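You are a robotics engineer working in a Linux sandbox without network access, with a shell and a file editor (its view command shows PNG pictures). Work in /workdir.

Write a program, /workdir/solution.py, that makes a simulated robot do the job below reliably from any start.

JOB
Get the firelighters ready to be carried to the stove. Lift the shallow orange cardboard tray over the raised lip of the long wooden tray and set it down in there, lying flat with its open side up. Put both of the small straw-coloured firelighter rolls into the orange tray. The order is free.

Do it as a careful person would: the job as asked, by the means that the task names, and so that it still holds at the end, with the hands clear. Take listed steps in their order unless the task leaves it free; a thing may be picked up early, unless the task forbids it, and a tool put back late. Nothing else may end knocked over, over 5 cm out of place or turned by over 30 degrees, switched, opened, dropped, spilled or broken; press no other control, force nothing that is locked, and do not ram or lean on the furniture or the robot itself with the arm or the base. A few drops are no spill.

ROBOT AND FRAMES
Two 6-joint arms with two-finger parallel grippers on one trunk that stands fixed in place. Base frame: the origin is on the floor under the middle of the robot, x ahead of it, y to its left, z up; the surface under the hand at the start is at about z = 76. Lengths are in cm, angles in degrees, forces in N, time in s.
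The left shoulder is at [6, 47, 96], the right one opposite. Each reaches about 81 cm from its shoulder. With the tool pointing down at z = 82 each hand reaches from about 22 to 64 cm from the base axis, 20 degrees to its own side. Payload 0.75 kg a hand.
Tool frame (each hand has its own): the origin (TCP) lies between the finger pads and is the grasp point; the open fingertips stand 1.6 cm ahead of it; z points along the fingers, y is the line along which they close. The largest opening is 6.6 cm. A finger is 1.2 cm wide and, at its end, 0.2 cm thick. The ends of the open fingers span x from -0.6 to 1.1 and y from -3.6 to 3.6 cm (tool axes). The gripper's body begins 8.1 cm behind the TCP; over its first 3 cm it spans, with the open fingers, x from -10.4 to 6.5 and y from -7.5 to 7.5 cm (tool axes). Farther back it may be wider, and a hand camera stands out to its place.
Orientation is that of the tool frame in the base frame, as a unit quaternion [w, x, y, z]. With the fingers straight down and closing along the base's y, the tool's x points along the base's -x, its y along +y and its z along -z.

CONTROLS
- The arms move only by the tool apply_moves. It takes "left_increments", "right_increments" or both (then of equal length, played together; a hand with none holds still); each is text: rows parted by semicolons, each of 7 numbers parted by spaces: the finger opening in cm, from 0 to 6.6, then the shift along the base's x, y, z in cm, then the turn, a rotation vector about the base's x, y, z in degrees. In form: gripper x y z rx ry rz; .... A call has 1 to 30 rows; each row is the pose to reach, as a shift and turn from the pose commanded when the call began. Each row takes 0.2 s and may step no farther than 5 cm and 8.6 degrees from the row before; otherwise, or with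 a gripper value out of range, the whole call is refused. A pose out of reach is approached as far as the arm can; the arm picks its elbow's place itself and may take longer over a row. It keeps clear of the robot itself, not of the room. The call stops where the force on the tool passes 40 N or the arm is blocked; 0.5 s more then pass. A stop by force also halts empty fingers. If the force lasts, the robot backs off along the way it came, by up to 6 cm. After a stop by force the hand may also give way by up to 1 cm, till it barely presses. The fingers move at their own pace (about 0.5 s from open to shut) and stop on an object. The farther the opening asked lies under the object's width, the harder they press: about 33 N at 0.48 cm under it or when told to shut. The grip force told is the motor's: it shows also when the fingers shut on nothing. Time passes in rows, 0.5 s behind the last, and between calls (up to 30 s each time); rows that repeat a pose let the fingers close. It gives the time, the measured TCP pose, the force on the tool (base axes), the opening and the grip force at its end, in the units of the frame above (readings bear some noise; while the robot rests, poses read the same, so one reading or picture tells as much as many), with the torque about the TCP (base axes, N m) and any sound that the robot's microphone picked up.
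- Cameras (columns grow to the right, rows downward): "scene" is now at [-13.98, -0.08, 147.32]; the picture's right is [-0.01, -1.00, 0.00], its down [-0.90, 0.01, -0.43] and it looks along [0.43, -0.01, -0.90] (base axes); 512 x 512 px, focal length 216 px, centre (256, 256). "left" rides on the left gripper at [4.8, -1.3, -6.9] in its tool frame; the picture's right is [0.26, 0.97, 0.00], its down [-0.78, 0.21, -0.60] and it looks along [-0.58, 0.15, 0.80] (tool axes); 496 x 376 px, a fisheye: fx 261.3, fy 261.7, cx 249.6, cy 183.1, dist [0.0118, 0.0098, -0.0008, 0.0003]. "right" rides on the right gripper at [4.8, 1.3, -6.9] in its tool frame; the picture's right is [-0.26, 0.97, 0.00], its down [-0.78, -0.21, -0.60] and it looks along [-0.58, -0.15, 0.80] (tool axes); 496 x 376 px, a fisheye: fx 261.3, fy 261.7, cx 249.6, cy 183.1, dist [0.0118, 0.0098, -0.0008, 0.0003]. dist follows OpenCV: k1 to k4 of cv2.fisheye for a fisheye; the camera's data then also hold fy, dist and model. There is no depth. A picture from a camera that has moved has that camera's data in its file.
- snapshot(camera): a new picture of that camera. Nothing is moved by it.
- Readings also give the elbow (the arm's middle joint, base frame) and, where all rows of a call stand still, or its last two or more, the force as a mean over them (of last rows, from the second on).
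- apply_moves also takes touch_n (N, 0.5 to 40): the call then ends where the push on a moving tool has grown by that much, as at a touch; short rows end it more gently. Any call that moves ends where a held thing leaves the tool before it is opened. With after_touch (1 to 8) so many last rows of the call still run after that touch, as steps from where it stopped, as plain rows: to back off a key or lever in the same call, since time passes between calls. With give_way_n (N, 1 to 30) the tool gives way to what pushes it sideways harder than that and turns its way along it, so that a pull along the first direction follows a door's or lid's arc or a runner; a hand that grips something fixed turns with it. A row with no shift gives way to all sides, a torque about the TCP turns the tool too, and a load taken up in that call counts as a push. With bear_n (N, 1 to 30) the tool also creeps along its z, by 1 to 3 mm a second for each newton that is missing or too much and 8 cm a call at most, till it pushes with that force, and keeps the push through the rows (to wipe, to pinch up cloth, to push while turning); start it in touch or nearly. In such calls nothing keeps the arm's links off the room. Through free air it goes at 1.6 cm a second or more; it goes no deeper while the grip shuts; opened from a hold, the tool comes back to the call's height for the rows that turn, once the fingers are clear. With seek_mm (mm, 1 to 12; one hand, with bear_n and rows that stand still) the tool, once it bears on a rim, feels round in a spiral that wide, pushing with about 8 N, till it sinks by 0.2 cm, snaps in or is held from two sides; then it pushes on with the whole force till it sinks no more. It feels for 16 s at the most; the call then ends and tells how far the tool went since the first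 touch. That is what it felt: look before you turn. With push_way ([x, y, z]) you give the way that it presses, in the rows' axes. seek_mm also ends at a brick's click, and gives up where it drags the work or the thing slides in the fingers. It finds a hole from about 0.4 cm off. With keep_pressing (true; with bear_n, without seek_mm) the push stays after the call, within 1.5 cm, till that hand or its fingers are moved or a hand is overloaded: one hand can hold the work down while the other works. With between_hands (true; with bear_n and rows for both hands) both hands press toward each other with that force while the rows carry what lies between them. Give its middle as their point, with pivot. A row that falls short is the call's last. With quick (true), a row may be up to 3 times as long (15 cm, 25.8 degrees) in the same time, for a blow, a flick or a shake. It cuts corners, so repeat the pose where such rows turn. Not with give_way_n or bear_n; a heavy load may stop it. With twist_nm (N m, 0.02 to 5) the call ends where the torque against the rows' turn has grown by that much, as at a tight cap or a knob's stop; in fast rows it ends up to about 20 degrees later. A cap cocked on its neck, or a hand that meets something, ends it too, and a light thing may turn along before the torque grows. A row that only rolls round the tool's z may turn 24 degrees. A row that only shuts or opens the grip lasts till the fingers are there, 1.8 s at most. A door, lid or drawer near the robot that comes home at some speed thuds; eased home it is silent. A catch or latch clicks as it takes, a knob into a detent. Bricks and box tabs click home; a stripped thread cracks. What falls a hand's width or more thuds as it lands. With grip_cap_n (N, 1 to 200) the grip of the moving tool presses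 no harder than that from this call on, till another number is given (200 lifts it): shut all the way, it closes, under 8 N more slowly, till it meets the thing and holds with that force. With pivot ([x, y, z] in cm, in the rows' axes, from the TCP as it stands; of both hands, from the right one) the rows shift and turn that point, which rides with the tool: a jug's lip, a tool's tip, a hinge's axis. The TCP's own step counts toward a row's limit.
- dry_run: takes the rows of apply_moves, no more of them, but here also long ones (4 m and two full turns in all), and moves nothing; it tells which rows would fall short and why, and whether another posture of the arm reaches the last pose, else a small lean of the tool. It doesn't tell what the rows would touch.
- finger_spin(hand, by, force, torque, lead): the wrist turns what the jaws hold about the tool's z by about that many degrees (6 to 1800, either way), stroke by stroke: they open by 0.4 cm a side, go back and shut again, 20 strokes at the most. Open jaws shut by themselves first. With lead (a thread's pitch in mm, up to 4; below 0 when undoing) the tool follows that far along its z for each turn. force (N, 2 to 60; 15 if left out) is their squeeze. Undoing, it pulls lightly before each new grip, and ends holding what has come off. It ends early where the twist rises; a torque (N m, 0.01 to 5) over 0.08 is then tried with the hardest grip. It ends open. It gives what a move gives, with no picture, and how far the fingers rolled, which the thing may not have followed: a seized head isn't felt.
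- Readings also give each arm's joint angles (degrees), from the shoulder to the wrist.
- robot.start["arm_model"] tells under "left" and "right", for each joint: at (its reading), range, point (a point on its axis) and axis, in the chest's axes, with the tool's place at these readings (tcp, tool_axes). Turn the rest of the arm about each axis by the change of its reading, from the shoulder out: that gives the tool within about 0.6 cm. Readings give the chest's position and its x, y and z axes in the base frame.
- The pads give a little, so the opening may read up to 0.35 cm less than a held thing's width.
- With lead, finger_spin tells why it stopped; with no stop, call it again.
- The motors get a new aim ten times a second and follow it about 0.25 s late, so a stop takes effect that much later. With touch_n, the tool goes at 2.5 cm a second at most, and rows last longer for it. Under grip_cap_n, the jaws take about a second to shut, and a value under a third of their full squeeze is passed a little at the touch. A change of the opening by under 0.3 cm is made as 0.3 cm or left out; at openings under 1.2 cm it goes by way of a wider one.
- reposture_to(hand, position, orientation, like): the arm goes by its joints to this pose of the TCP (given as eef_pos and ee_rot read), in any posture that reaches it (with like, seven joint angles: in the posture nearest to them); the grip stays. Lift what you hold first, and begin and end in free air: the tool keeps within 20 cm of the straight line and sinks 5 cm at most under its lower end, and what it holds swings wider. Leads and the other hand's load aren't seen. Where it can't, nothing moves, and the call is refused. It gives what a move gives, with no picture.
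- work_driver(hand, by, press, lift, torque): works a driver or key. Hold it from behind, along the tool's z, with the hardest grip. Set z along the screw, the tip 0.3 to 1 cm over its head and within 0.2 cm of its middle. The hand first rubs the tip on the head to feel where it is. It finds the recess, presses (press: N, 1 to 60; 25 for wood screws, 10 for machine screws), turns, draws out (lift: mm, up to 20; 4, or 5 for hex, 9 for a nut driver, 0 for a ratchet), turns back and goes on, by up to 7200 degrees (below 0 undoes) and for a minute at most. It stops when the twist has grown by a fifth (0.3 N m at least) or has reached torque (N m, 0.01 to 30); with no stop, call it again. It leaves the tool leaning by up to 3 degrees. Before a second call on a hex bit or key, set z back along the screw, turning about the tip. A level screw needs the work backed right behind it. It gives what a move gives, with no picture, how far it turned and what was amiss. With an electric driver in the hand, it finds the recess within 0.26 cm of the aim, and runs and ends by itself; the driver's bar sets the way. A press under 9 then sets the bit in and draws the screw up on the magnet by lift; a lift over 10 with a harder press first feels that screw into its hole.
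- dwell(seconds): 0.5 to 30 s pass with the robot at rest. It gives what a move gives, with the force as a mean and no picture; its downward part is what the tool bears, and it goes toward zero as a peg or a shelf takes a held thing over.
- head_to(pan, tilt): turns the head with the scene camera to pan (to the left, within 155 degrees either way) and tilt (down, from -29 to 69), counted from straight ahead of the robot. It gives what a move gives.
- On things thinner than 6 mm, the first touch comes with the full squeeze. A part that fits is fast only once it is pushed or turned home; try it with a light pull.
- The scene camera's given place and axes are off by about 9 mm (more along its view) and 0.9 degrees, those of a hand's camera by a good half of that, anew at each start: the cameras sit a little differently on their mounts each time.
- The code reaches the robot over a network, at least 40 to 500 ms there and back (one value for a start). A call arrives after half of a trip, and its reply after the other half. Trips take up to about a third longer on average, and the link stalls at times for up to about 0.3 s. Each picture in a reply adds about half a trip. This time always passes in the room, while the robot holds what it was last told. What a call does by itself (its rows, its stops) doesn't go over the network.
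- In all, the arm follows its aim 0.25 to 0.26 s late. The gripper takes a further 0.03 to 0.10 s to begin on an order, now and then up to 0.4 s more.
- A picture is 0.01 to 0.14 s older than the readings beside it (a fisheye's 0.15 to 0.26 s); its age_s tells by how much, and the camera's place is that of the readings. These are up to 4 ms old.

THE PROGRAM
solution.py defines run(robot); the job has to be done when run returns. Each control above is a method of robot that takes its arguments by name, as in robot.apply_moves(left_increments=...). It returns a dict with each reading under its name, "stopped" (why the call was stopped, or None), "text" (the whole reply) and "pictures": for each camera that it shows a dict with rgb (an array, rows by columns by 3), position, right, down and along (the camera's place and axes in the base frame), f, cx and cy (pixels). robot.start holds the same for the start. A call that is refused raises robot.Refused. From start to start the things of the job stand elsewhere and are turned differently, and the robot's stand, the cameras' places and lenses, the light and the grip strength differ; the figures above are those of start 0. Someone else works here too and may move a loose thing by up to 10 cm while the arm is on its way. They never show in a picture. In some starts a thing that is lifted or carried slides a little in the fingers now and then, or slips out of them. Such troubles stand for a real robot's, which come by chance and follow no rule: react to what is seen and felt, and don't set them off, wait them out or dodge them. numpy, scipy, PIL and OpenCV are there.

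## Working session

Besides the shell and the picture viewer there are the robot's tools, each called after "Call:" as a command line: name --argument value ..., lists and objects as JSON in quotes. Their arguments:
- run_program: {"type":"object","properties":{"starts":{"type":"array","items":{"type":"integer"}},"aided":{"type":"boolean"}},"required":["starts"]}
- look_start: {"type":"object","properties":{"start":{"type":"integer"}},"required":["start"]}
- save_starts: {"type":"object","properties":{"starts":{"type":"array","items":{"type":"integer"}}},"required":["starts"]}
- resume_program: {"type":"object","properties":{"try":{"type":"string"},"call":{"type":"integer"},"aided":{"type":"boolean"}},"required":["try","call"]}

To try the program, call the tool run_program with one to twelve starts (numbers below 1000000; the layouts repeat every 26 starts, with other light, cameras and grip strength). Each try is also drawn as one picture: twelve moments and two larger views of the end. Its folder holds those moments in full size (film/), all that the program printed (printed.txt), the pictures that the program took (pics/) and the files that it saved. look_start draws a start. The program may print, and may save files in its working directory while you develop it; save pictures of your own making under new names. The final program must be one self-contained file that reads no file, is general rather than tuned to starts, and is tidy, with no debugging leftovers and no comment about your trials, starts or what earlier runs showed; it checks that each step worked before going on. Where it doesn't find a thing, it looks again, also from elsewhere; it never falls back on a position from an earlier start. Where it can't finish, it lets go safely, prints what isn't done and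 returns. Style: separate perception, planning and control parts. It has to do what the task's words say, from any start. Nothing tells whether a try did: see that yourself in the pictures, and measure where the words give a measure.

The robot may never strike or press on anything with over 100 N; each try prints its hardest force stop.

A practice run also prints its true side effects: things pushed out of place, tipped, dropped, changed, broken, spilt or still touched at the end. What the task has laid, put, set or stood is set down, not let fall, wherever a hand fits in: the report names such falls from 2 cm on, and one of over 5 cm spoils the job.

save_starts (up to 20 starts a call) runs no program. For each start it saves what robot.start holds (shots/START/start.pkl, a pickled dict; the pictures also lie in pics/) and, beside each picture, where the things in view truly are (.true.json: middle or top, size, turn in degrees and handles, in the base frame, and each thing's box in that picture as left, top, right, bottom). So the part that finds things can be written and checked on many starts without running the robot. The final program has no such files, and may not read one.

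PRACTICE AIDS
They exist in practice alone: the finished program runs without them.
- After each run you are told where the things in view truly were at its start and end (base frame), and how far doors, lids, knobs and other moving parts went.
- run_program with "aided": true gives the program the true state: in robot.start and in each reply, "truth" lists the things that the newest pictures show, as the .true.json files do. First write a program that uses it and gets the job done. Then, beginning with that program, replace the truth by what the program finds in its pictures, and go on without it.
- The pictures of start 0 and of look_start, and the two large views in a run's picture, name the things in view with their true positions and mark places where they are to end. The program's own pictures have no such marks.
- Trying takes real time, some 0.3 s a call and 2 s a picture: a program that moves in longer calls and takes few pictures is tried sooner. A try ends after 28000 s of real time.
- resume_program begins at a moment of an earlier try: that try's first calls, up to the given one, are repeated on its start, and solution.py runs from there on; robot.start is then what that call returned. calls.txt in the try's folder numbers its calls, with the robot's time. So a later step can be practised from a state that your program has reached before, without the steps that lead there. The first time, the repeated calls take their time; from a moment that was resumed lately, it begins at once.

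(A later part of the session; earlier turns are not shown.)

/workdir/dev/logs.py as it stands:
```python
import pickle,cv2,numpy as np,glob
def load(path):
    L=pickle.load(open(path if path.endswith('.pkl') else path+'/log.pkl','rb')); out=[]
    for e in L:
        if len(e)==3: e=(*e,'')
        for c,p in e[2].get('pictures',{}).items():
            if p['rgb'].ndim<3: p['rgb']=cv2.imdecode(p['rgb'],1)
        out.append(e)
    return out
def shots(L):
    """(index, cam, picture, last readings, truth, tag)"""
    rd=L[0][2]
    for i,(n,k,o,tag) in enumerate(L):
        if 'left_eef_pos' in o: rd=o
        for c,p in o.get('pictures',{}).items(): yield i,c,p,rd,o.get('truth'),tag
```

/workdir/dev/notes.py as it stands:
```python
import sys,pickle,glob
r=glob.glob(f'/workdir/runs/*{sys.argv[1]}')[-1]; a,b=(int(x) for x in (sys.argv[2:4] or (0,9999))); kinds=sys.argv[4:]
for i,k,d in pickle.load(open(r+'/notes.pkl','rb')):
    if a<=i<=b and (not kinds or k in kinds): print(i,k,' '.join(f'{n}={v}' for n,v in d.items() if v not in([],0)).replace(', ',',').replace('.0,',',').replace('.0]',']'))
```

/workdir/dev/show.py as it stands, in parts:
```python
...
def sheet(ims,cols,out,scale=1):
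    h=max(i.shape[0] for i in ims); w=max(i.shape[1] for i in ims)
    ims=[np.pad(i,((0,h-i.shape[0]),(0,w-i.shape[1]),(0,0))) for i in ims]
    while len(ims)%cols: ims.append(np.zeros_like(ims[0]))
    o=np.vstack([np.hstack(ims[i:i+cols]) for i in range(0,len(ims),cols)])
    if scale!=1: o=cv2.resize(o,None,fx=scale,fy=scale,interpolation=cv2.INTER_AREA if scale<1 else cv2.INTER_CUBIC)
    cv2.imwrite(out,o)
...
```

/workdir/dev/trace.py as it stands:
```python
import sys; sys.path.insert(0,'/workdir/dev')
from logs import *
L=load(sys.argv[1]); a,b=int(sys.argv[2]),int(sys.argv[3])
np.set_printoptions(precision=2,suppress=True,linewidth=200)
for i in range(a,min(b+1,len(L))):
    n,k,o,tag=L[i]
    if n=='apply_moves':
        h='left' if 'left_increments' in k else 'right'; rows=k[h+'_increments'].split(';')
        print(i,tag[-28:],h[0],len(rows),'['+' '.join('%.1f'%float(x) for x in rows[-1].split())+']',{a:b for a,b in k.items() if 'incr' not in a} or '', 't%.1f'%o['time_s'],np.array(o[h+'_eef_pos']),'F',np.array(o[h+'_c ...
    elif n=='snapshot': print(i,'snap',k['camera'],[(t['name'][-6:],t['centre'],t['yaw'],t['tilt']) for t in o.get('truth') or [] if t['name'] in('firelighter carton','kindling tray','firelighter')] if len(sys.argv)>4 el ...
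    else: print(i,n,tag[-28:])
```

Call:
run_program --starts '[84,85,1005,2004,2060,2064,2077,2052,2047,2041]' --aided true

```text
start 84: the program ran to its end; ended at 194 s after 112 calls; force stops 0; side effects: none; picture: runs/037_start84/film.png
truly, at the start (base frame, cm): firelighter carton middle [46.8, -10.3, 77.0], turned 173.0 degrees; kindling tray middle [39.0, 16.3, 78.5], turned -87.0 degrees; firelighter middle [30.4, -5.0, 77.3], turned -162.0 degrees; firelighter middle [22.9, 2.2, 77.3], turned 125.0 degrees; photo slide middle [50.0, -18.5, 76.1], turned -90.0 degrees; photo slide middle [50.0, -25.0, 76.1], turned -89.0 degrees; photo slide middle [57.0, -18.5, 76.1], turned -92.0 degrees; money jar lid middle [59.9, -37.0, 89.8], turned to -0.0 degrees (shut 0.0, open 110.0); photo slide middle [57.0, -25.0, 76.1], turned -87.0 degrees; money jar zero button middle [63.0, -37.0, 90.9], slid to -0.0 (shut 0.0, open 0.2); slide viewer switch middle [66.9, -2.5, 84.9], turned to -0.0 degrees (shut 0.0, open 24.0); slide viewer middle [64.3, -5.0, 80.2], turned 90.0 degrees; counting money jar middle [60.5, -37.0, 83.0], turned -90.0 degrees
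truly, at the end (base frame, cm): firelighter carton middle [36.8, 14.3, 77.8], turned 93.0 degrees; kindling tray middle [39.0, 16.3, 78.5], turned -87.0 degrees; firelighter middle [36.4, 17.8, 78.5], turned 3.0 degrees; firelighter middle [35.8, 11.8, 79.3], turned 180.0 degrees; tin of metal polish middle [31.0, -64.0, 77.1], turned -90.0 degrees; coin middle [49.0, -46.0, 76.1], turned -30.0 degrees; money jar lid middle [59.9, -37.0, 89.8], turned to -0.0 degrees (shut 0.0, open 110.0); battery tester middle [54.0, 35.0, 77.3], turned -90.0 degrees; coin middle [49.5, -49.6, 76.1], turned -30.0 degrees; coin middle [48.5, -53.2, 76.1], turned -30.0 degrees; photo slide middle [50.0, -25.0, 76.1], turned -89.0 degrees; money jar zero button middle [63.0, -37.0, 90.9], slid to -0.0 (shut 0.0, open 0.2); coin middle [53.0, -46.0, 76.1], turned -30.0 degrees; lantern crank middle [33.0, 71.0, 79.4], turned to 0.0 degrees (shut 0.0, open 360.0); coin middle [53.8, -49.6, 76.1], turned -30.0 degrees; counting money jar middle [60.5, -37.0, 83.0], turned -90.0 degrees
truly, parts that move: money jar lid turns from 0 (shut) to 110 (open) degrees: -0 at the start, -0 to -0 on the way, -0 at the end; money jar zero button slides from 0 (shut) to 2 (open) mm: -0 at the start, -0 to -0 on the way, -0 at the end; slide viewer switch turns from 0 (shut) to 24 (open) degrees: -0 at the start, -0 to -0 on the way, -0 at the end; battery tester button slides from 0 (shut) to 2 (open) mm: -0 at the start, -0 to -0 on the way, -0 at the end; lantern crank turns from 0 (shut) to 360 (open) degrees: 0 at the start, 0 to 0 on the way, 0 at the end; nutcracker lever turns from 0 (shut) to 61 (open) degrees: -0 at the start, -0 to -0 on the way, -0 at the end; lighter trigger slides from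 0 (shut) to 4 (open) mm: -0 at the start, -0 to -0 on the way, -0 at the end
Looking again: the firelighter roll is not where it was expected
Looking again: the firelighter roll is not where it was expected
Done: the orange tray lies in the wooden tray with both rolls in it.

start 85: the program ran to its end; ended at 141 s after 71 calls; force stops 0; side effects: none; picture: runs/037_start85/film.png
truly, at the start (base frame, cm): firelighter carton middle [45.4, -13.2, 77.0], turned -169.0 degrees; kindling tray middle [43.0, 9.0, 78.5], turned 90.0 degrees; firelighter middle [22.6, -4.7, 77.3], turned 154.0 degrees; firelighter middle [23.8, 10.8, 77.3], turned 48.0 degrees; photo slide middle [50.0, -23.5, 76.1], turned -90.0 degrees; photo slide middle [50.0, -30.0, 76.1], turned -89.0 degrees; photo slide middle [57.0, -23.5, 76.1], turned -92.0 degrees; photo slide middle [57.0, -30.0, 76.1], turned -87.0 degrees; battery tester button middle [52.0, 28.0, 78.4], slid to -0.0 (shut 0.0, open 0.2); money jar lid middle [59.9, -42.0, 89.8], turned to -0.0 degrees (shut 0.0, open 110.0); slide viewer switch middle [66.9, -7.5, 84.9], turned to -0.0 degrees (shut 0.0, open 24.0); slide viewer middle [64.3, -10.0, 80.2], turned 90.0 degrees; battery tester middle [54.0, 30.0, 77.3], turned -90.0 degrees; counting money jar middle [60.5, -42.0, 83.0], turned -90.0 degrees; rechargeable battery middle [61.0, 22.0, 76.7], turned 180.0 degrees; coin middle [49.0, -51.0, 76.1], turned -30.0 degrees
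truly, at the end (base frame, cm): firelighter carton middle [42.0, 7.5, 77.8], turned -91.0 degrees; kindling tray middle [43.0, 9.0, 78.5], turned 90.0 degrees; firelighter middle [42.7, 10.7, 78.5], turned -2.0 degrees; firelighter middle [41.5, 4.1, 78.5], turned 179.0 degrees; lantern crank middle [33.0, 66.0, 79.4], turned to 0.0 degrees (shut 0.0, open 360.0); photo slide middle [50.0, -30.0, 76.1], turned -89.0 degrees; battery tester button middle [52.0, 28.0, 78.4], slid to -0.0 (shut 0.0, open 0.2); money jar lid middle [59.9, -42.0, 89.8], turned to -0.0 degrees (shut 0.0, open 110.0); coin middle [49.0, -51.0, 76.1], turned -30.0 degrees; wind-up lantern middle [33.0, 73.0, 86.9], turned -90.0 degrees; battery tester middle [54.0, 30.0, 77.3], turned -90.0 degrees; photo slide middle [50.0, -23.5, 76.1], turned -90.0 degrees; coin middle [49.5, -54.6, 76.1], turned -30.0 degrees; money jar zero button middle [63.0, -42.0, 90.9], slid to -0.0 (shut 0.0, open 0.2); tin of metal polish middle [31.0, -69.0, 77.1], turned -90.0 degrees; coin middle [53.0, -51.0, 76.1], turned -30.0 degrees
truly, parts that move: battery tester button slides from 0 (shut) to 2 (open) mm: -0 at the start, -0 to -0 on the way, -0 at the end; money jar lid turns from 0 (shut) to 110 (open) degrees: -0 at the start, -0 to -0 on the way, -0 at the end; slide viewer switch turns from 0 (shut) to 24 (open) degrees: -0 at the start, -0 to -0 on the way, -0 at the end; lantern crank turns from 0 (shut) to 360 (open) degrees: 0 at the start, 0 to 0 on the way, 0 at the end; nutcracker lever turns from 0 (shut) to 61 (open) degrees: -0 at the start, -0 to -0 on the way, -0 at the end; lantern switch turns from 0 (shut) to 24 (open) degrees: -0 at the start, -0 to -0 on the way, -0 at the end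; money jar zero button slides from 0 (shut) to 2 (open) mm: -0 at the start, -0 to -0 on the way, -0 at the end
Done: the orange tray lies in the wooden tray with both rolls in it.

start 1005: the program ran to its end; ended at 155 s after 90 calls; force stops 0; side effects: none; picture: runs/037_start1005/film.png
truly, at the start (base frame, cm): firelighter carton middle [46.2, -12.3, 77.0], turned 91.0 degrees; kindling tray middle [48.0, 14.0, 78.5], turned 90.0 degrees; firelighter middle [27.8, -8.4, 77.3], turned -144.0 degrees; firelighter middle [30.2, 1.8, 77.3], turned 128.0 degrees; battery tester button middle [57.0, 33.0, 78.4], slid to -0.0 (shut 0.0, open 0.2); battery tester middle [59.0, 35.0, 77.3], turned -90.0 degrees; photo slide middle [55.0, -18.5, 76.1], turned -90.0 degrees; slide viewer switch middle [71.9, -2.5, 84.9], turned to -0.0 degrees (shut 0.0, open 24.0); rechargeable battery middle [66.0, 27.0, 76.7], turned 180.0 degrees; slide viewer middle [69.3, -5.0, 80.2], turned 90.0 degrees; photo slide middle [55.0, -25.0, 76.1], turned -89.0 degrees
truly, at the end (base frame, cm): firelighter carton middle [47.2, 14.6, 77.8], turned 88.0 degrees; kindling tray middle [48.0, 14.0, 78.5], turned 90.0 degrees; firelighter middle [46.9, 11.3, 78.5], turned 177.0 degrees; firelighter middle [46.5, 17.4, 78.5], turned 176.0 degrees; tin of metal polish middle [36.0, -64.0, 77.1], turned -90.0 degrees; coin middle [54.0, -46.0, 76.1], turned -30.0 degrees; coin middle [54.5, -49.6, 76.1], turned -30.0 degrees; lantern crank middle [38.0, 71.0, 79.4], turned to 0.0 degrees (shut 0.0, open 360.0); coin middle [53.5, -53.2, 76.1], turned -30.0 degrees; money jar lid middle [64.9, -37.0, 89.8], turned to -0.0 degrees (shut 0.0, open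 110.0); photo slide middle [55.0, -25.0, 76.1], turned -89.0 degrees; battery tester middle [59.0, 35.0, 77.3], turned -90.0 degrees; coin middle [58.0, -46.0, 76.1], turned -30.0 degrees
truly, parts that move: battery tester button slides from 0 (shut) to 2 (open) mm: -0 at the start, -0 to -0 on the way, -0 at the end; slide viewer switch turns from 0 (shut) to 24 (open) degrees: -0 at the start, -0 to -0 on the way, -0 at the end; lantern crank turns from 0 (shut) to 360 (open) degrees: 0 at the start, 0 to 0 on the way, 0 at the end; money jar lid turns from 0 (shut) to 110 (open) degrees: -0 at the start, -0 to -0 on the way, -0 at the end; money jar zero button slides from 0 (shut) to 2 (open) mm: -0 at the start, -0 to -0 on the way, -0 at the end; lighter trigger slides from 0 (shut) to 4 (open) mm: -0 at the start, -0 to -0 on the way, -0 at the end
Done: the orange tray lies in the wooden tray with both rolls in it.

start 2004: the program ran to its end; ended at 151 s after 88 calls; force stops 0; side effects: none; picture: runs/037_start2004/film.png
truly, at the start (base frame, cm): firelighter carton middle [40.0, -15.2, 77.0], turned -84.0 degrees; kindling tray middle [49.2, 12.3, 78.5], turned 91.0 degrees; firelighter middle [29.7, 2.9, 77.3], turned -152.0 degrees; firelighter middle [36.6, 15.2, 77.3], turned -89.0 degrees; battery tester button middle [57.0, 33.0, 78.4], slid to -0.0 (shut 0.0, open 0.2); battery tester middle [59.0, 35.0, 77.3], turned -90.0 degrees; rechargeable battery middle [66.0, 27.0, 76.7], turned 180.0 degrees; photo slide middle [55.0, -18.5, 76.1], turned -90.0 degrees; photo slide middle [55.0, -25.0, 76.1], turned -89.0 degrees; rechargeable battery middle [70.0, 27.0, 76.7], turned 180.0 degrees; money jar lid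 middle [64.9, -37.0, 89.8], turned to -0.0 degrees (shut 0.0, open 110.0); photo slide middle [62.0, -18.5, 76.1], turned -92.0 degrees; photo slide middle [62.0, -25.0, 76.1], turned -87.0 degrees; money jar zero button middle [68.0, -37.0, 90.9], slid to -0.0 (shut 0.0, open 0.2)
truly, at the end (base frame, cm): firelighter carton middle [48.1, 13.3, 77.8], turned -92.0 degrees; kindling tray middle [49.2, 12.3, 78.5], turned 90.0 degrees; firelighter middle [47.7, 16.2, 78.5], turned -2.0 degrees; firelighter middle [48.1, 10.0, 78.5], turned -2.0 degrees; tin of metal polish middle [36.0, -64.0, 77.1], turned -90.0 degrees; coin middle [54.0, -46.0, 76.1], turned -30.0 degrees; battery tester button middle [57.0, 33.0, 78.4], slid to -0.0 (shut 0.0, open 0.2); coin middle [54.5, -49.6, 76.1], turned -30.0 degrees; coin middle [53.5, -53.2, 76.1], turned -30.0 degrees; lantern crank middle [38.0, 71.0, 79.4], turned to 0.0 degrees (shut 0.0, open 360.0); money jar lid middle [64.9, -37.0, 89.8], turned to -0.0 degrees (shut 0.0, open 110.0); photo slide middle [55.0, -25.0, 76.1], turned -89.0 degrees; battery tester middle [59.0, 35.0, 77.3], turned -90.0 degrees; coin middle [58.0, -46.0, 76.1], turned -30.0 degrees
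truly, parts that move: battery tester button slides from 0 (shut) to 2 (open) mm: -0 at the start, -0 to -0 on the way, -0 at the end; money jar lid turns from 0 (shut) to 110 (open) degrees: -0 at the start, -0 to -0 on the way, -0 at the end; money jar zero button slides from 0 (shut) to 2 (open) mm: -0 at the start, -0 to -0 on the way, -0 at the end; lantern crank turns from 0 (shut) to 360 (open) degrees: 0 at the start, 0 to 0 on the way, 0 at the end; slide viewer switch turns from 0 (shut) to 24 (open) degrees: -0 at the start, -0 to -0 on the way, -0 at the end
Done: the orange tray lies in the wooden tray with both rolls in it.

start 2060: the program ran to its end; ended at 348 s after 174 calls; force stops 0; side effects: none; picture: runs/037_start2060/film.png
truly, at the start (base frame, cm): firelighter carton middle [46.8, -10.3, 77.0], turned 173.0 degrees; kindling tray middle [39.0, 16.3, 78.5], turned -87.0 degrees; firelighter middle [30.4, -5.0, 77.3], turned -162.0 degrees; firelighter middle [22.9, 2.2, 77.3], turned 125.0 degrees; photo slide middle [50.0, -18.5, 76.1], turned -90.0 degrees; photo slide middle [50.0, -25.0, 76.1], turned -89.0 degrees; photo slide middle [57.0, -18.5, 76.1], turned -92.0 degrees; money jar lid middle [59.9, -37.0, 89.8], turned to -0.0 degrees (shut 0.0, open 110.0); photo slide middle [57.0, -25.0, 76.1], turned -87.0 degrees; slide viewer switch middle [66.9, -2.5, 84.9], turned to -0.0 degrees (shut 0.0, open 24.0); battery tester middle [54.0, 35.0, 77.3], turned -90.0 degrees; rechargeable battery middle [61.0, 27.0, 76.7], turned -180.0 degrees; money jar zero button middle [63.0, -37.0, 90.9], slid to -0.0 (shut 0.0, open 0.2); slide viewer middle [64.3, -5.0, 80.2], turned 90.0 degrees; counting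 money jar middle [60.5, -37.0, 83.0], turned -90.0 degrees; rechargeable battery middle [65.0, 27.0, 76.7], turned -180.0 degrees
truly, at the end (base frame, cm): firelighter carton middle [37.6, 17.7, 77.8], turned -84.0 degrees; kindling tray middle [39.0, 16.3, 78.5], turned -87.0 degrees; firelighter middle [37.2, 20.9, 78.5], turned -176.0 degrees; firelighter middle [37.0, 14.5, 78.5], turned -173.0 degrees; money jar lid middle [59.9, -37.0, 89.8], turned to -0.0 degrees (shut 0.0, open 110.0); battery tester button middle [52.0, 33.0, 78.4], slid to -0.0 (shut 0.0, open 0.2); coin middle [49.0, -46.0, 76.1], turned -30.0 degrees; photo slide middle [50.0, -25.0, 76.1], turned -89.0 degrees; coin middle [49.6, -49.6, 76.1], turned -30.0 degrees; tin of metal polish middle [31.0, -64.0, 77.1], turned -90.0 degrees; money jar zero button middle [63.0, -37.0, 90.9], slid to -0.0 (shut 0.0, open 0.2); battery tester middle [54.0, 35.0, 77.3], turned -90.0 degrees; coin middle [48.6, -53.2, 76.1], turned -30.0 degrees; coin middle [53.1, -46.0, 76.1], turned -30.0 degrees; photo slide middle [50.0, -18.5, 76.1], turned -90.0 degrees; counting money jar middle [60.5, -37.0, 83.0], turned -90.0 degrees
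truly, parts that move: money jar lid turns from 0 (shut) to 110 (open) degrees: -0 at the start, -0 to -0 on the way, -0 at the end; slide viewer switch turns from 0 (shut) to 24 (open) degrees: -0 at the start, -0 to -0 on the way, -0 at the end; money jar zero button slides from 0 (shut) to 2 (open) mm: -0 at the start, -0 to -0 on the way, -0 at the end; lantern crank turns from 0 (shut) to 360 (open) degrees: 0 at the start, 0 to 0 on the way, 0 at the end; nutcracker lever turns from 0 (shut) to 61 (open) degrees: -0 at the start, -0 to -0 on the way, -0 at the end; battery tester button slides from 0 (shut) to 2 (open) mm: -0 at the start, -0 to -0 on the way, -0 at the end
Looking again: the firelighter roll is not where it was expected
Looking again: the firelighter roll needs another grasp
Done: the orange tray lies in the wooden tray with both rolls in it.

start 2064: the program ran to its end; ended at 169 s after 102 calls; force stops 0; side effects: none; picture: runs/037_start2064/film.png
truly, at the start (base frame, cm): firelighter carton middle [39.5, -8.3, 77.0], turned -30.0 degrees; kindling tray middle [49.5, 21.5, 78.5], turned 87.0 degrees; firelighter middle [35.6, 10.1, 77.3], turned 142.0 degrees; firelighter middle [28.5, 16.1, 77.3], turned -115.0 degrees; battery tester button middle [57.0, 43.0, 78.4], slid to -0.0 (shut 0.0, open 0.2); battery tester middle [59.0, 45.0, 77.3], turned -90.0 degrees; rechargeable battery middle [66.0, 37.0, 76.7], turned 180.0 degrees; photo slide middle [55.0, -8.5, 76.1], turned -90.0 degrees; rechargeable battery middle [70.0, 37.0, 76.7], turned 180.0 degrees; photo slide middle [55.0, -15.0, 76.1], turned -89.0 degrees; slide viewer switch middle [71.9, 7.5, 84.9], turned to -0.0 degrees (shut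 0.0, open 24.0); photo slide middle [62.0, -8.5, 76.1], turned -92.0 degrees
truly, at the end (base frame, cm): firelighter carton middle [49.3, 21.3, 77.8], turned 86.0 degrees; kindling tray middle [49.5, 21.5, 78.5], turned 87.0 degrees; firelighter middle [49.1, 18.6, 78.5], turned 176.0 degrees; firelighter middle [49.4, 24.4, 78.5], turned -4.0 degrees; tin of metal polish middle [36.0, -54.0, 77.1], turned -90.0 degrees; coin middle [53.5, -43.2, 76.1], turned -30.0 degrees; felt polishing block middle [37.0, -67.0, 78.9], turned -90.0 degrees; coin middle [54.0, -36.0, 76.1], turned -30.0 degrees; coin middle [54.5, -39.6, 76.1], turned -30.0 degrees; battery tester button middle [57.0, 43.0, 78.4], slid to -0.0 (shut 0.0, open 0.2); coin middle [58.0, -36.0, 76.1], turned -30.0 degrees; coin middle [57.9, -43.2, 76.1], turned -30.0 degrees; music box lid middle [57.9, -58.0, 83.5], turned to -0.0 degrees (shut 0.0, open 95.0); battery tester middle [59.0, 45.0, 77.3], turned -90.0 degrees; coin middle [58.8, -39.6, 76.1], turned -30.0 degrees; money jar lid middle [64.9, -27.0, 89.8], turned to -0.0 degrees (shut 0.0, open 110.0)
truly, parts that move: battery tester button slides from 0 (shut) to 2 (open) mm: -0 at the start, -0 to -0 on the way, -0 at the end; slide viewer switch turns from 0 (shut) to 24 (open) degrees: -0 at the start, -0 to -0 on the way, -0 at the end; music box lid turns from 0 (shut) to 95 (open) degrees: -0 at the start, -0 to -0 on the way, -0 at the end; money jar lid turns from 0 (shut) to 110 (open) degrees: -0 at the start, -0 to -0 on the way, -0 at the end; money jar zero button slides from 0 (shut) to 2 (open) mm: -0 at the start, -0 to -0 on the way, -0 at the end; lighter trigger slides from 0 (shut) to 4 (open) mm: -0 at the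 start, -0 to -0 on the way, -0 at the end
Done: the orange tray lies in the wooden tray with both rolls in it.

start 2077: the program ran to its end; ended at 169 s after 76 calls; force stops 0; side effects: none; picture: runs/037_start2077/film.png
truly, at the start (base frame, cm): firelighter carton middle [47.2, -14.6, 77.0], turned -1.0 degrees; kindling tray middle [43.0, 9.0, 78.5], turned 90.0 degrees; firelighter middle [27.7, -4.4, 77.3], turned 46.0 degrees; firelighter middle [31.1, 10.6, 77.3], turned -63.0 degrees; photo slide middle [50.0, -23.5, 76.1], turned -90.0 degrees; photo slide middle [50.0, -30.0, 76.1], turned -89.0 degrees; photo slide middle [57.0, -23.5, 76.1], turned -92.0 degrees; slide viewer switch middle [66.9, -7.5, 84.9], turned to -0.0 degrees (shut 0.0, open 24.0); photo slide middle [57.0, -30.0, 76.1], turned -87.0 degrees; money jar lid middle [59.9, -42.0, 89.8], turned to -0.0 degrees (shut 0.0, open 110.0); slide viewer middle [64.3, -10.0, 80.2], turned 90.0 degrees; battery tester button middle [52.0, 28.0, 78.4], slid to -0.0 (shut 0.0, open 0.2); money jar zero button middle [63.0, -42.0, 90.9], slid to -0.0 (shut 0.0, open 0.2)
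truly, at the end (base frame, cm): firelighter carton middle [43.2, 6.3, 77.8], turned -91.0 degrees; kindling tray middle [43.0, 9.0, 78.5], turned 90.0 degrees; firelighter middle [42.4, 10.3, 78.5], turned 178.0 degrees; firelighter middle [43.2, 3.7, 78.5], turned 179.0 degrees; money jar lid middle [59.9, -42.0, 89.8], turned to -0.0 degrees (shut 0.0, open 110.0); photo slide middle [50.0, -30.0, 76.1], turned -89.0 degrees; lantern crank middle [33.0, 66.0, 79.4], turned to 0.0 degrees (shut 0.0, open 360.0); coin middle [49.0, -51.0, 76.1], turned -30.0 degrees; photo slide middle [50.0, -23.5, 76.1], turned -90.0 degrees; coin middle [49.5, -54.6, 76.1], turned -30.0 degrees; tin of metal polish middle [31.0, -69.0, 77.1], turned -90.0 degrees; money jar zero button middle [63.0, -42.0, 90.9], slid to -0.0 (shut 0.0, open 0.2); battery tester middle [54.0, 30.0, 77.3], turned -90.0 degrees; coin middle [48.5, -58.2, 76.1], turned -30.0 degrees; coin middle [53.0, -51.0, 76.1], turned -30.0 degrees; wind-up lantern middle [33.0, 73.0, 86.9], turned -90.0 degrees
truly, parts that move: slide viewer switch turns from 0 (shut) to 24 (open) degrees: -0 at the start, -0 to -0 on the way, -0 at the end; money jar lid turns from 0 (shut) to 110 (open) degrees: -0 at the start, -0 to -0 on the way, -0 at the end; battery tester button slides from 0 (shut) to 2 (open) mm: -0 at the start, -0 to -0 on the way, -0 at the end; money jar zero button slides from 0 (shut) to 2 (open) mm: -0 at the start, -0 to -0 on the way, -0 at the end; lantern crank turns from 0 (shut) to 360 (open) degrees: 0 at the start, 0 to 0 on the way, 0 at the end; nutcracker lever turns from 0 (shut) to 61 (open) degrees: -0 at the start, -0 to -0 on the way, -0 at the end
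Looking again: the orange tray is not where it was expected
Done: the orange tray lies in the wooden tray with both rolls in it.

start 2052: the program ran to its end; ended at 164 s after 91 calls; force stops 0; side effects: none; picture: runs/037_start2052/film.png
truly, at the start (base frame, cm): firelighter carton middle [47.5, -12.8, 77.0], turned 75.0 degrees; kindling tray middle [49.4, 19.8, 78.5], turned 175.0 degrees; firelighter middle [40.4, -0.3, 77.3], turned -72.0 degrees; firelighter middle [42.4, 6.9, 77.3], turned 169.0 degrees; photo slide middle [65.0, -18.5, 76.1], turned -90.0 degrees; photo slide middle [65.0, -25.0, 76.1], turned -89.0 degrees
truly, at the end (base frame, cm): firelighter carton middle [47.9, 20.1, 77.8], turned 172.0 degrees; kindling tray middle [49.4, 19.8, 78.5], turned 175.0 degrees; firelighter middle [50.9, 19.4, 78.5], turned -98.0 degrees; firelighter middle [45.0, 20.9, 78.5], turned 83.0 degrees; tin of metal polish middle [46.0, -64.0, 77.1], turned -90.0 degrees
truly, parts that move: money jar lid turns from 0 (shut) to 110 (open) degrees: -0 at the start, -0 to -0 on the way, -0 at the end; money jar zero button slides from 0 (shut) to 2 (open) mm: -0 at the start, -0 to -0 on the way, -0 at the end; slide viewer switch turns from 0 (shut) to 24 (open) degrees: -0 at the start, -0 to -0 on the way, -0 at the end; battery tester button slides from 0 (shut) to 2 (open) mm: -0 at the start, -0 to -0 on the way, -0 at the end; lighter trigger slides from 0 (shut) to 4 (open) mm: -0 at the start, -0 to -0 on the way, -0 at the end
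Done: the orange tray lies in the wooden tray with both rolls in it.

start 2047: the program ran to its end; ended at 234 s after 142 calls; force stops 0; side effects: none; picture: runs/037_start2047/film.png
truly, at the start (base frame, cm): firelighter carton middle [55.0, 0.8, 77.0], turned -40.0 degrees; kindling tray middle [46.7, 21.8, 78.5], turned -177.0 degrees; firelighter middle [41.7, -15.7, 77.3], turned -179.0 degrees; firelighter middle [43.3, 2.2, 77.3], turned -90.0 degrees; battery tester button middle [67.0, 33.0, 78.4], slid to -0.0 (shut 0.0, open 0.2); battery tester middle [69.0, 35.0, 77.3], turned -90.0 degrees
truly, at the end (base frame, cm): firelighter carton middle [44.6, 22.8, 77.8], turned -175.0 degrees; kindling tray middle [46.7, 21.8, 78.5], turned -177.0 degrees; firelighter middle [41.6, 22.4, 78.5], turned -86.0 degrees; firelighter middle [47.2, 23.1, 78.5], turned -87.0 degrees; tin of metal polish middle [46.0, -64.0, 77.1], turned -90.0 degrees
truly, parts that move: battery tester button slides from 0 (shut) to 2 (open) mm: -0 at the start, -0 to -0 on the way, -0 at the end; money jar lid turns from 0 (shut) to 110 (open) degrees: -0 at the start, -0 to -0 on the way, -0 at the end; slide viewer switch turns from 0 (shut) to 24 (open) degrees: -0 at the start, -0 to -0 on the way, -0 at the end; lighter trigger slides from 0 (shut) to 4 (open) mm: -0 at the start, -0 to -0 on the way, -0 at the end
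Looking again: the orange tray is not where it was expected
Done: the orange tray lies in the wooden tray with both rolls in it.

start 2041: the program ran to its end; ended at 161 s after 94 calls; force stops 0; side effects: none; picture: runs/037_start2041/film.png
truly, at the start (base frame, cm): firelighter carton middle [44.0, -18.0, 77.0], turned -27.0 degrees; kindling tray middle [48.0, 14.0, 78.5], turned 90.0 degrees; firelighter middle [28.0, -9.9, 77.3], turned 136.0 degrees; firelighter middle [33.2, 18.6, 77.3], turned 85.0 degrees; photo slide middle [55.0, -18.5, 76.1], turned -90.0 degrees; photo slide middle [55.0, -25.0, 76.1], turned -89.0 degrees; money jar lid middle [64.9, -37.0, 89.8], turned to -0.0 degrees (shut 0.0, open 110.0); battery tester button middle [57.0, 33.0, 78.4], slid to -0.0 (shut 0.0, open 0.2); money jar zero button middle [68.0, -37.0, 90.9], slid to -0.0 (shut 0.0, open 0.2); photo slide middle [62.0, -18.5, 76.1], turned -92.0 degrees; photo slide middle [62.0, -25.0, 76.1], turned -87.0 degrees; battery tester middle [59.0, 35.0, 77.3], turned -90.0 degrees; counting money jar middle [65.5, -37.0, 83.0], turned -90.0 degrees; coin middle [54.0, -46.0, 76.1], turned -30.0 degrees; rechargeable battery middle [66.0, 27.0, 76.7], turned 180.0 degrees
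truly, at the end (base frame, cm): firelighter carton middle [48.7, 14.2, 77.8], turned -89.0 degrees; kindling tray middle [48.0, 14.0, 78.5], turned 90.0 degrees; firelighter middle [48.4, 11.7, 78.5], turned 178.0 degrees; firelighter middle [47.7, 17.7, 78.5], turned -179.0 degrees; tin of metal polish middle [36.0, -64.0, 77.1], turned -90.0 degrees; coin middle [54.0, -46.0, 76.1], turned -30.0 degrees; coin middle [54.5, -49.6, 76.1], turned -30.0 degrees; coin middle [53.5, -53.2, 76.1], turned -30.0 degrees; money jar lid middle [64.9, -37.0, 89.8], turned to -0.0 degrees (shut 0.0, open 110.0); photo slide middle [55.0, -25.0, 76.1], turned -89.0 degrees; lantern crank middle [38.0, 71.0, 79.4], turned to 0.0 degrees (shut 0.0, open 360.0); battery tester middle [59.0, 35.0, 77.3], turned -90.0 degrees; coin middle [58.0, -46.0, 76.1], turned -30.0 degrees
truly, parts that move: money jar lid turns from 0 (shut) to 110 (open) degrees: -0 at the start, -0 to -0 on the way, -0 at the end; battery tester button slides from 0 (shut) to 2 (open) mm: -0 at the start, -0 to -0 on the way, -0 at the end; money jar zero button slides from 0 (shut) to 2 (open) mm: -0 at the start, -0 to -0 on the way, -0 at the end; lantern crank turns from 0 (shut) to 360 (open) degrees: 0 at the start, 0 to 0 on the way, 0 at the end; slide viewer switch turns from 0 (shut) to 24 (open) degrees: -0 at the start, -0 to -0 on the way, -0 at the end; lighter trigger slides from 0 (shut) to 4 (open) mm: -0 at the start, -0 to -0 on the way, -0 at the end
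Looking again: the orange tray is not where it was expected
Done: the orange tray lies in the wooden tray with both rolls in it.
```

```bash
cd /workdir && python dev/notes.py 037_start84 60 200 | cut -c1-260; python dev/trace.py runs/037_start84 84 112 t | cut -c1-250 | grep -v head_to
```

```text
61 roll offset=[0.5,2.2] seen=([22.9,1,77.2],118,0) was=([22.8,0.8,77.2],118,0) f=[([22.9,1],[1,0.15,6.74,1.98,1,1,1,0.13,0.33,0]),([29,-6.5],[0.46,0.16,5.1,2.48,1,1,1,0.15,0.28,0])]
61 aim offset=[0.6,2.4] v=[0.3,0.2,0.1,0,-0.6,-0.3]
62 settled offset=[0.6,2.4]
67 load offset=[0.6,2.4] load=([38.6,10.6,85.4],-178,2) grasp=[-1.5,-0.4,0.5] rise=0.28
67 carton offset=[0.6,2.4] seen=([36.4,12.4,77.4],88,1) was=([38.6,13.4,77.8],93,0) fit=[0.9,1,1]
67 over offset=[-1.6,1.5] v=[-2.3,-1.2,-7,-1.3,-0.7,-4.5]
69 load offset=[-1.6,1.5] load=([40.3,10.5,81.6],178,1) grasp=[0.2,-0.4,0.5] rise=0.19
69 carton offset=[-1.6,1.5] seen=([38.6,13.3,77.3],88,0) was=([38.6,13.4,77.8],88,0) fit=[0.6,1,0]
69 over offset=[-1.6,1.4] v=[-1.8,-0.1,-3.2,0.1,0.9,-0.2]
71 load offset=[-1.6,1.4] load=([36.9,10.5,81.8],178,0) grasp=[-1.5,-0.4,0.5] rise=0.17
71 carton offset=[-1.6,1.4] seen=([38.7,13.2,77.4],88,1) was=([38.6,13.4,77.8],88,0) fit=[0.4,1,1]
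71 over offset=[-1.5,1.2] v=[1.7,-0.1,-3.4,0.2,0,-0.2]
73 load offset=[-1.5,1.2] load=([40.1,10.3,81.6],178,0) grasp=[0.2,-0.4,0.5] rise=0.21
73 carton offset=[-1.5,1.2] seen=([38.7,13.6,77.4],88,0) was=([38.6,13.4,77.8],88,0) fit=[0.5,1,0]
73 over offset=[-1.5,1.4] v=[-1.5,0.3,-3.2,-0.1,-0,0.2]
75 load offset=[-1.5,1.4] load=([38.5,10.7,81.6],178,0) grasp=[0.2,-0.4,0.5] rise=0.15
75 carton offset=[-1.5,1.4] seen=([38.6,13.4,77.3],87,1) was=([38.6,13.4,77.8],88,0) fit=[0.5,1,1]
75 over offset=[-1.5,1.4] v=[-0.1,-0.2,-3.2,-0,0,-0.4]
76 lowered offset=[-1.5,1.4] v=0.6
80 carton offset=[-1.5,1.4] seen=([38.5,13.9,77.4],89,2) was=([38.6,13.4,77.8],87,0) fit=[0.9,1,2]
80 inspect offset=[-1.6,1.9] tray=([39.2,15.4,78.5],-87,0) carton=([38.6,13.4,77.8],89,0) packed=[([37.5,10.9,78.4],174,0)] f=[([37.5,10.9],[1,0.3,6.8,2.23,1,1,1,0.15,0.21,0])]
84 survey offset=[-1.6,1.9] tray=([39.3,15.4,78.5],-89,0) carton=([39,13.4,77.8],98,0) packed=[([38.3,10.7,78.4],-177,0)] loose=[([36.8,22,78],165,0)] tsc=[0.91,0.71] cc=[14.6,20.1] spots=[(0.572,[37,22]),(0.515,[30,-5]),(0.326,[53,30]),(0.285,[29,5])]
84 plan offset=[-1.6,1.9] hand=left thing=firelighter roll at=([36.8,22,78],165,0) to=([38.6,16.2,78.4],-172,0) into=orange tray cost=3.7 opening=5.6 lean=7
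86 roll offset=[-1.6,1.9] seen=None was=([36.8,22,78],165,0)
89 survey offset=[-1.6,1.9] tray=([39.3,15.4,78.5],-89,0) carton=([36.8,14.2,77.8],94,0) packed=[([35.8,11.7,78.4],179,0)] tsc=[0.91,0.33] cc=[19.3,28.2] spots=[(0.43,[31,-5]),(0.379,[37,22]),(0.32,[53,30]),(0.256,[29,5])]
91 survey offset=[-1.6,1.9] tray=([39.2,15.4,78.5],-88,0) carton=([37.6,13.8,77.8],89,0) packed=[([36.4,11.3,78.4],174,0)] loose=[([30.8,-4.8,77.2],0,0)] tsc=[0.9,0.31] cc=[16.1,34.9] spots=[(0.555,[31,-5]),(0.354,[57,-30]),(0.314,[37,22]),(0.305,[52,30])]
91 plan offset=[-1.6,1.9] hand=left thing=firelighter roll at=([30.8,-4.8,77.2],0,0) to=([37.6,16.7,78.4],179,0) into=orange tray cost=2.3 opening=5.6 lean=7
94 roll offset=[-1.6,1.9] seen=([32.5,-6.2,77.2],-168,0) was=([30.8,-4.8,77.2],0,0) f=[([32.5,-6.2],[1,0.16,6.36,2.17,1,1,1,0.16,0.06,0])]
96 roll offset=[0,0.4] seen=([30.7,-5,77.2],-167,0) was=([30.8,-4.8,77.2],12,0) f=[([30.7,-5],[1,0.18,6.41,2.04,1,1,1,0.17,0.12,0])]
96 aim offset=[-0,0.3] v=[-0.1,-0.3,0.1,-0.1,-0.3,0.6]
97 settled offset=[-0,0.3] v=-0.2
102 load offset=[-0,0.3] load=([37.4,16.5,85.5],179,1) grasp=[-1.4,0,0.3] rise=0.07
102 carton offset=[-0,0.3] seen=([36.7,15,77.4],89,1) was=([37.6,13.8,77.8],89,0) fit=[0.9,1,1]
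102 over offset=[-0.9,1.5] v=[-0.7,1.4,-7.1,0.5,0,0.5]
104 load offset=[-0.9,1.5] load=([37.5,16.4,81.9],180,2) grasp=[-1.4,0,0.3] rise=0.06
104 carton offset=[-0.9,1.5] seen=([37.5,13.6,77.3],89,1) was=([37.6,13.8,77.8],89,0) fit=[0.5,1,1]
104 over offset=[-1,1.4] v=[0.1,0.1,-3.5,1.8,1.1,-0.3]
105 lowered offset=[-1,1.4] v=0.5
109 carton offset=[-1,1.4] seen=([37.9,13.9,77.5],89,2) was=([37.6,13.8,77.8],89,0) fit=[0.9,1,2]
109 inspect offset=[-0.7,1.4] tray=([39.2,15.4,78.5],-88,0) carton=([37.6,13.8,77.8],89,0) packed=[([36.4,11.3,78.4],174,0),([37,17.2,78.4],176,0)] f=[([37,17.2],[1,0.23,7.48,2.2,1,1,1,0.14,0.33,0]),([36.4,11.3],[1,0.29,6.82,2.27,1,1,1,0.16,0.19,0]),([37,17.2]
112 survey offset=[-0.7,1.4] tray=([39.3,15.4,78.5],-89,0) carton=([37.5,13.7,77.8],93,0) packed=[([36.5,11.1,78.4],178,0),([36.7,17,78.4],-180,0)] tsc=[0.91,0.71] cc=[16.2,35] spots=[(0.371,[52,30]),(0.284,[57,-30]),(0.274,[29,5]),(0.218,[52,-33])]
84 snap scene [('carton', [36.8, 14.3, 77.8], 93.0, 0), ('g tray', [39.0, 16.3, 78.5], -87.0, 0), ('ighter', [30.4, -5.0, 77.3], -162.0, 0), ('ighter', [35.8, 11.8, 79.3], 180.0, 16)]
85 move/come_over/come_down l 13 [6.6 11.1 -14.2 -16.0 1.8 7.0 -15.7]  t146.9 [35.14 23.89 87.7 ] F [ 2.7 -1.8  6.4] gap 6.55 0.1 
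86 snap left [('carton', [36.8, 14.3, 77.8], 93.0, 0), ('g tray', [39.0, 16.3, 78.5], -87.0, 0), ('ighter', [30.4, -5.0, 77.3], -162.0, 0), ('ighter', [35.8, 11.8, 79.3], 180.0, 16)]
87 withdraw/rise l 4 [6.6 0.0 0.0 4.4 -0.0 -0.0 -0.0]  t148.7 [34.62 24.21 90.38] F [-1.7  0.  -9. ] gap 6.55 0.0 
88 withdraw l 9 [6.6 -11.1 14.2 11.6 -1.8 -7.0 15.7]  t151.2 [ 24.26  37.75 103.3 ] F [ 9.9 -7.4  4.8] gap 6.55 0.0 
89 snap scene [('carton', [36.8, 14.3, 77.8], 93.0, 0), ('g tray', [39.0, 16.3, 78.5], -87.0, 0), ('ighter', [30.4, -5.0, 77.3], -162.0, 0), ('ighter', [35.8, 11.8, 79.3], 180.0, 16)]
91 snap scene [('carton', [36.8, 14.3, 77.8], 93.0, 0), ('g tray', [39.0, 16.3, 78.5], -87.0, 0), ('ighter', [30.4, -5.0, 77.3], -162.0, 0), ('ighter', [35.8, 11.8, 79.3], 180.0, 16)]
92 move/come_over/come_down l 15 [6.6 3.1 -25.0 -7.9 4.2 -2.5 -109.7]  t158.8 [27.05 13.52 95.43] F [-6.7 12.3 -1.8] gap 6.55 0.1 
93 move/come_over/come_down l 14 [6.6 2.0 -16.1 -8.6 7.0 -1.8 -70.4]  t162.3 [29.22 -2.96 86.98] F [ 2.7 -4.5  5.7] gap 6.55 0.0 
94 snap left [('carton', [36.8, 14.3, 77.8], 93.0, 0), ('g tray', [39.0, 16.3, 78.5], -87.0, 0), ('ighter', [30.4, -5.0, 77.3], -162.0, 0), ('ighter', [35.8, 11.8, 79.3], 180.0, 16)]
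95 move/come_over/come_down l 8 [5.6 0.2 -1.7 -5.6 -1.7 -0.7 12.6]  t164.9 [29.47 -4.58 81.32] F [ 2.3 -5.8  5.2] gap 5.55 0.0 
96 snap left [('carton', [36.8, 14.3, 77.8], 93.0, 0), ('g tray', [39.0, 16.3, 78.5], -87.0, 0), ('ighter', [30.4, -5.0, 77.3], -162.0, 0), ('ighter', [35.8, 11.8, 79.3], 180.0, 16)]
97 move/grasp/settle/come_down l 8 [5.6 -0.1 -0.3 -3.2 -0.1 -0.3 0.6] {'touch_n': 24.0} t167.6 [29.32 -4.68 77.84] F [ 4.3 -8.3  4. ] gap 5.55 0.0 
98 move/grasp/grip l 1 [0.0 0.0 0.0 0.0 0.0 0.0 0.0] {'grip_cap_n': 10.0} t170.6 [29.29 -4.51 77.53] F [ 1.8 -2.7  3.3] gap 2.33 7.8 
99 move/bring/carry/rise l 6 [0.0 0.0 0.0 9.4 -0.0 0.0 -0.0]  t172.5 [29.08 -4.17 84.45] F [-1.7  2.3 -9.5] gap 2.33 8.1 
100 move/bring/carry l 12 [0.0 5.1 11.3 0.0 -7.1 5.8 86.5]  t176.2 [34.09  6.8  85.49] F [  6.4 -10.8  -4.1] gap 2.33 7.8 
101 move/bring/carry l 11 [0.0 4.6 10.3 0.0 3.0 6.6 78.8]  t179.1 [38.81 16.74 85.8 ] F [ 14.  -12.2  -4.9] gap 2.33 8.2 
102 snap left [('carton', [36.8, 14.3, 77.8], 93.0, 0), ('g tray', [39.0, 16.3, 78.5], -87.0, 0), ('ighter', [37.2, 16.3, 85.0], 3.0, 12), ('ighter', [35.8, 11.8, 79.3], 180.0, 16)]
103 move/bring/line_up/come_down l 8 [0.0 -0.9 1.2 -5.2 -0.0 0.0 0.5]  t182.1 [38.05 17.88 82.23] F [ 4.6 -3.8  4. ] gap 2.33 8.3 
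104 snap left [('carton', [36.8, 14.3, 77.8], 93.0, 0), ('g tray', [39.0, 16.3, 78.5], -87.0, 0), ('ighter', [36.5, 17.4, 81.3], 4.0, 13), ('ighter', [35.8, 11.8, 79.3], 180.0, 16)]
105 bring/lower/settle/come_down l 9 [0.0 0.1 0.1 -3.8 1.8 1.1 -0.3] {'touch_n': 24.0} t184.9 [37.94 18.23 79.03] F [-8.8  7.5 11.1] gap 2.34 8.7 
106 move/grip l 1 [3.6 0.0 0.0 0.0 0.0 0.0 0.0]  t185.9 [37.93 18.2  78.75] F [-6.9  4.4  8.9] gap 3.65 1.0 
107 move/inspect/look_at/rise l 8 [3.6 0.0 0.0 13.6 -0.0 -0.0 -0.0]  t188.2 [37.7  18.28 90.11] F [-1.1  1.4 -9.2] gap 3.64 0.0 
108 move/inspect/look_at l 4 [6.6 -1.3 -3.1 -2.3 0.1 -6.8 0.8]  t189.6 [36.88 15.08 88.9 ] F [ 9.6 -8.8  1.8] gap 6.6 0.1 
109 snap left [('carton', [36.8, 14.3, 77.8], 93.0, 0), ('g tray', [39.0, 16.3, 78.5], -87.0, 0), ('ighter', [36.4, 17.8, 78.5], 3.0, 0), ('ighter', [35.8, 11.8, 79.3], 180.0, 16)]
110 withdraw l 11 [6.6 -12.8 23.2 13.6 -0.6 -0.3 0.3]  t192.9 [ 24.4   38.08 103.35] F [ 9.8 -5.7  5.4] gap 6.6 0.1 
112 snap scene [('carton', [36.8, 14.3, 77.8], 93.0, 0), ('g tray', [39.0, 16.3, 78.5], -87.0, 0), ('ighter', [36.4, 17.8, 78.5], 3.0, 0), ('ighter', [35.8, 11.8, 79.3], 180.0, 16)]
```

```bash
cd /workdir && python - <<'E'
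import sys; sys.path.insert(0,'dev')
from logs import *; from show import *
L=load('runs/037_start84'); ims=[lab(p['rgb'],f'{i}{c[0]}') for i,c,p,rd,T,tag in shots(L) if c!='scene' and i>80]
sheet(ims[-6:],3,'v/a.png',.85)
E
```

```text
(no output)
```

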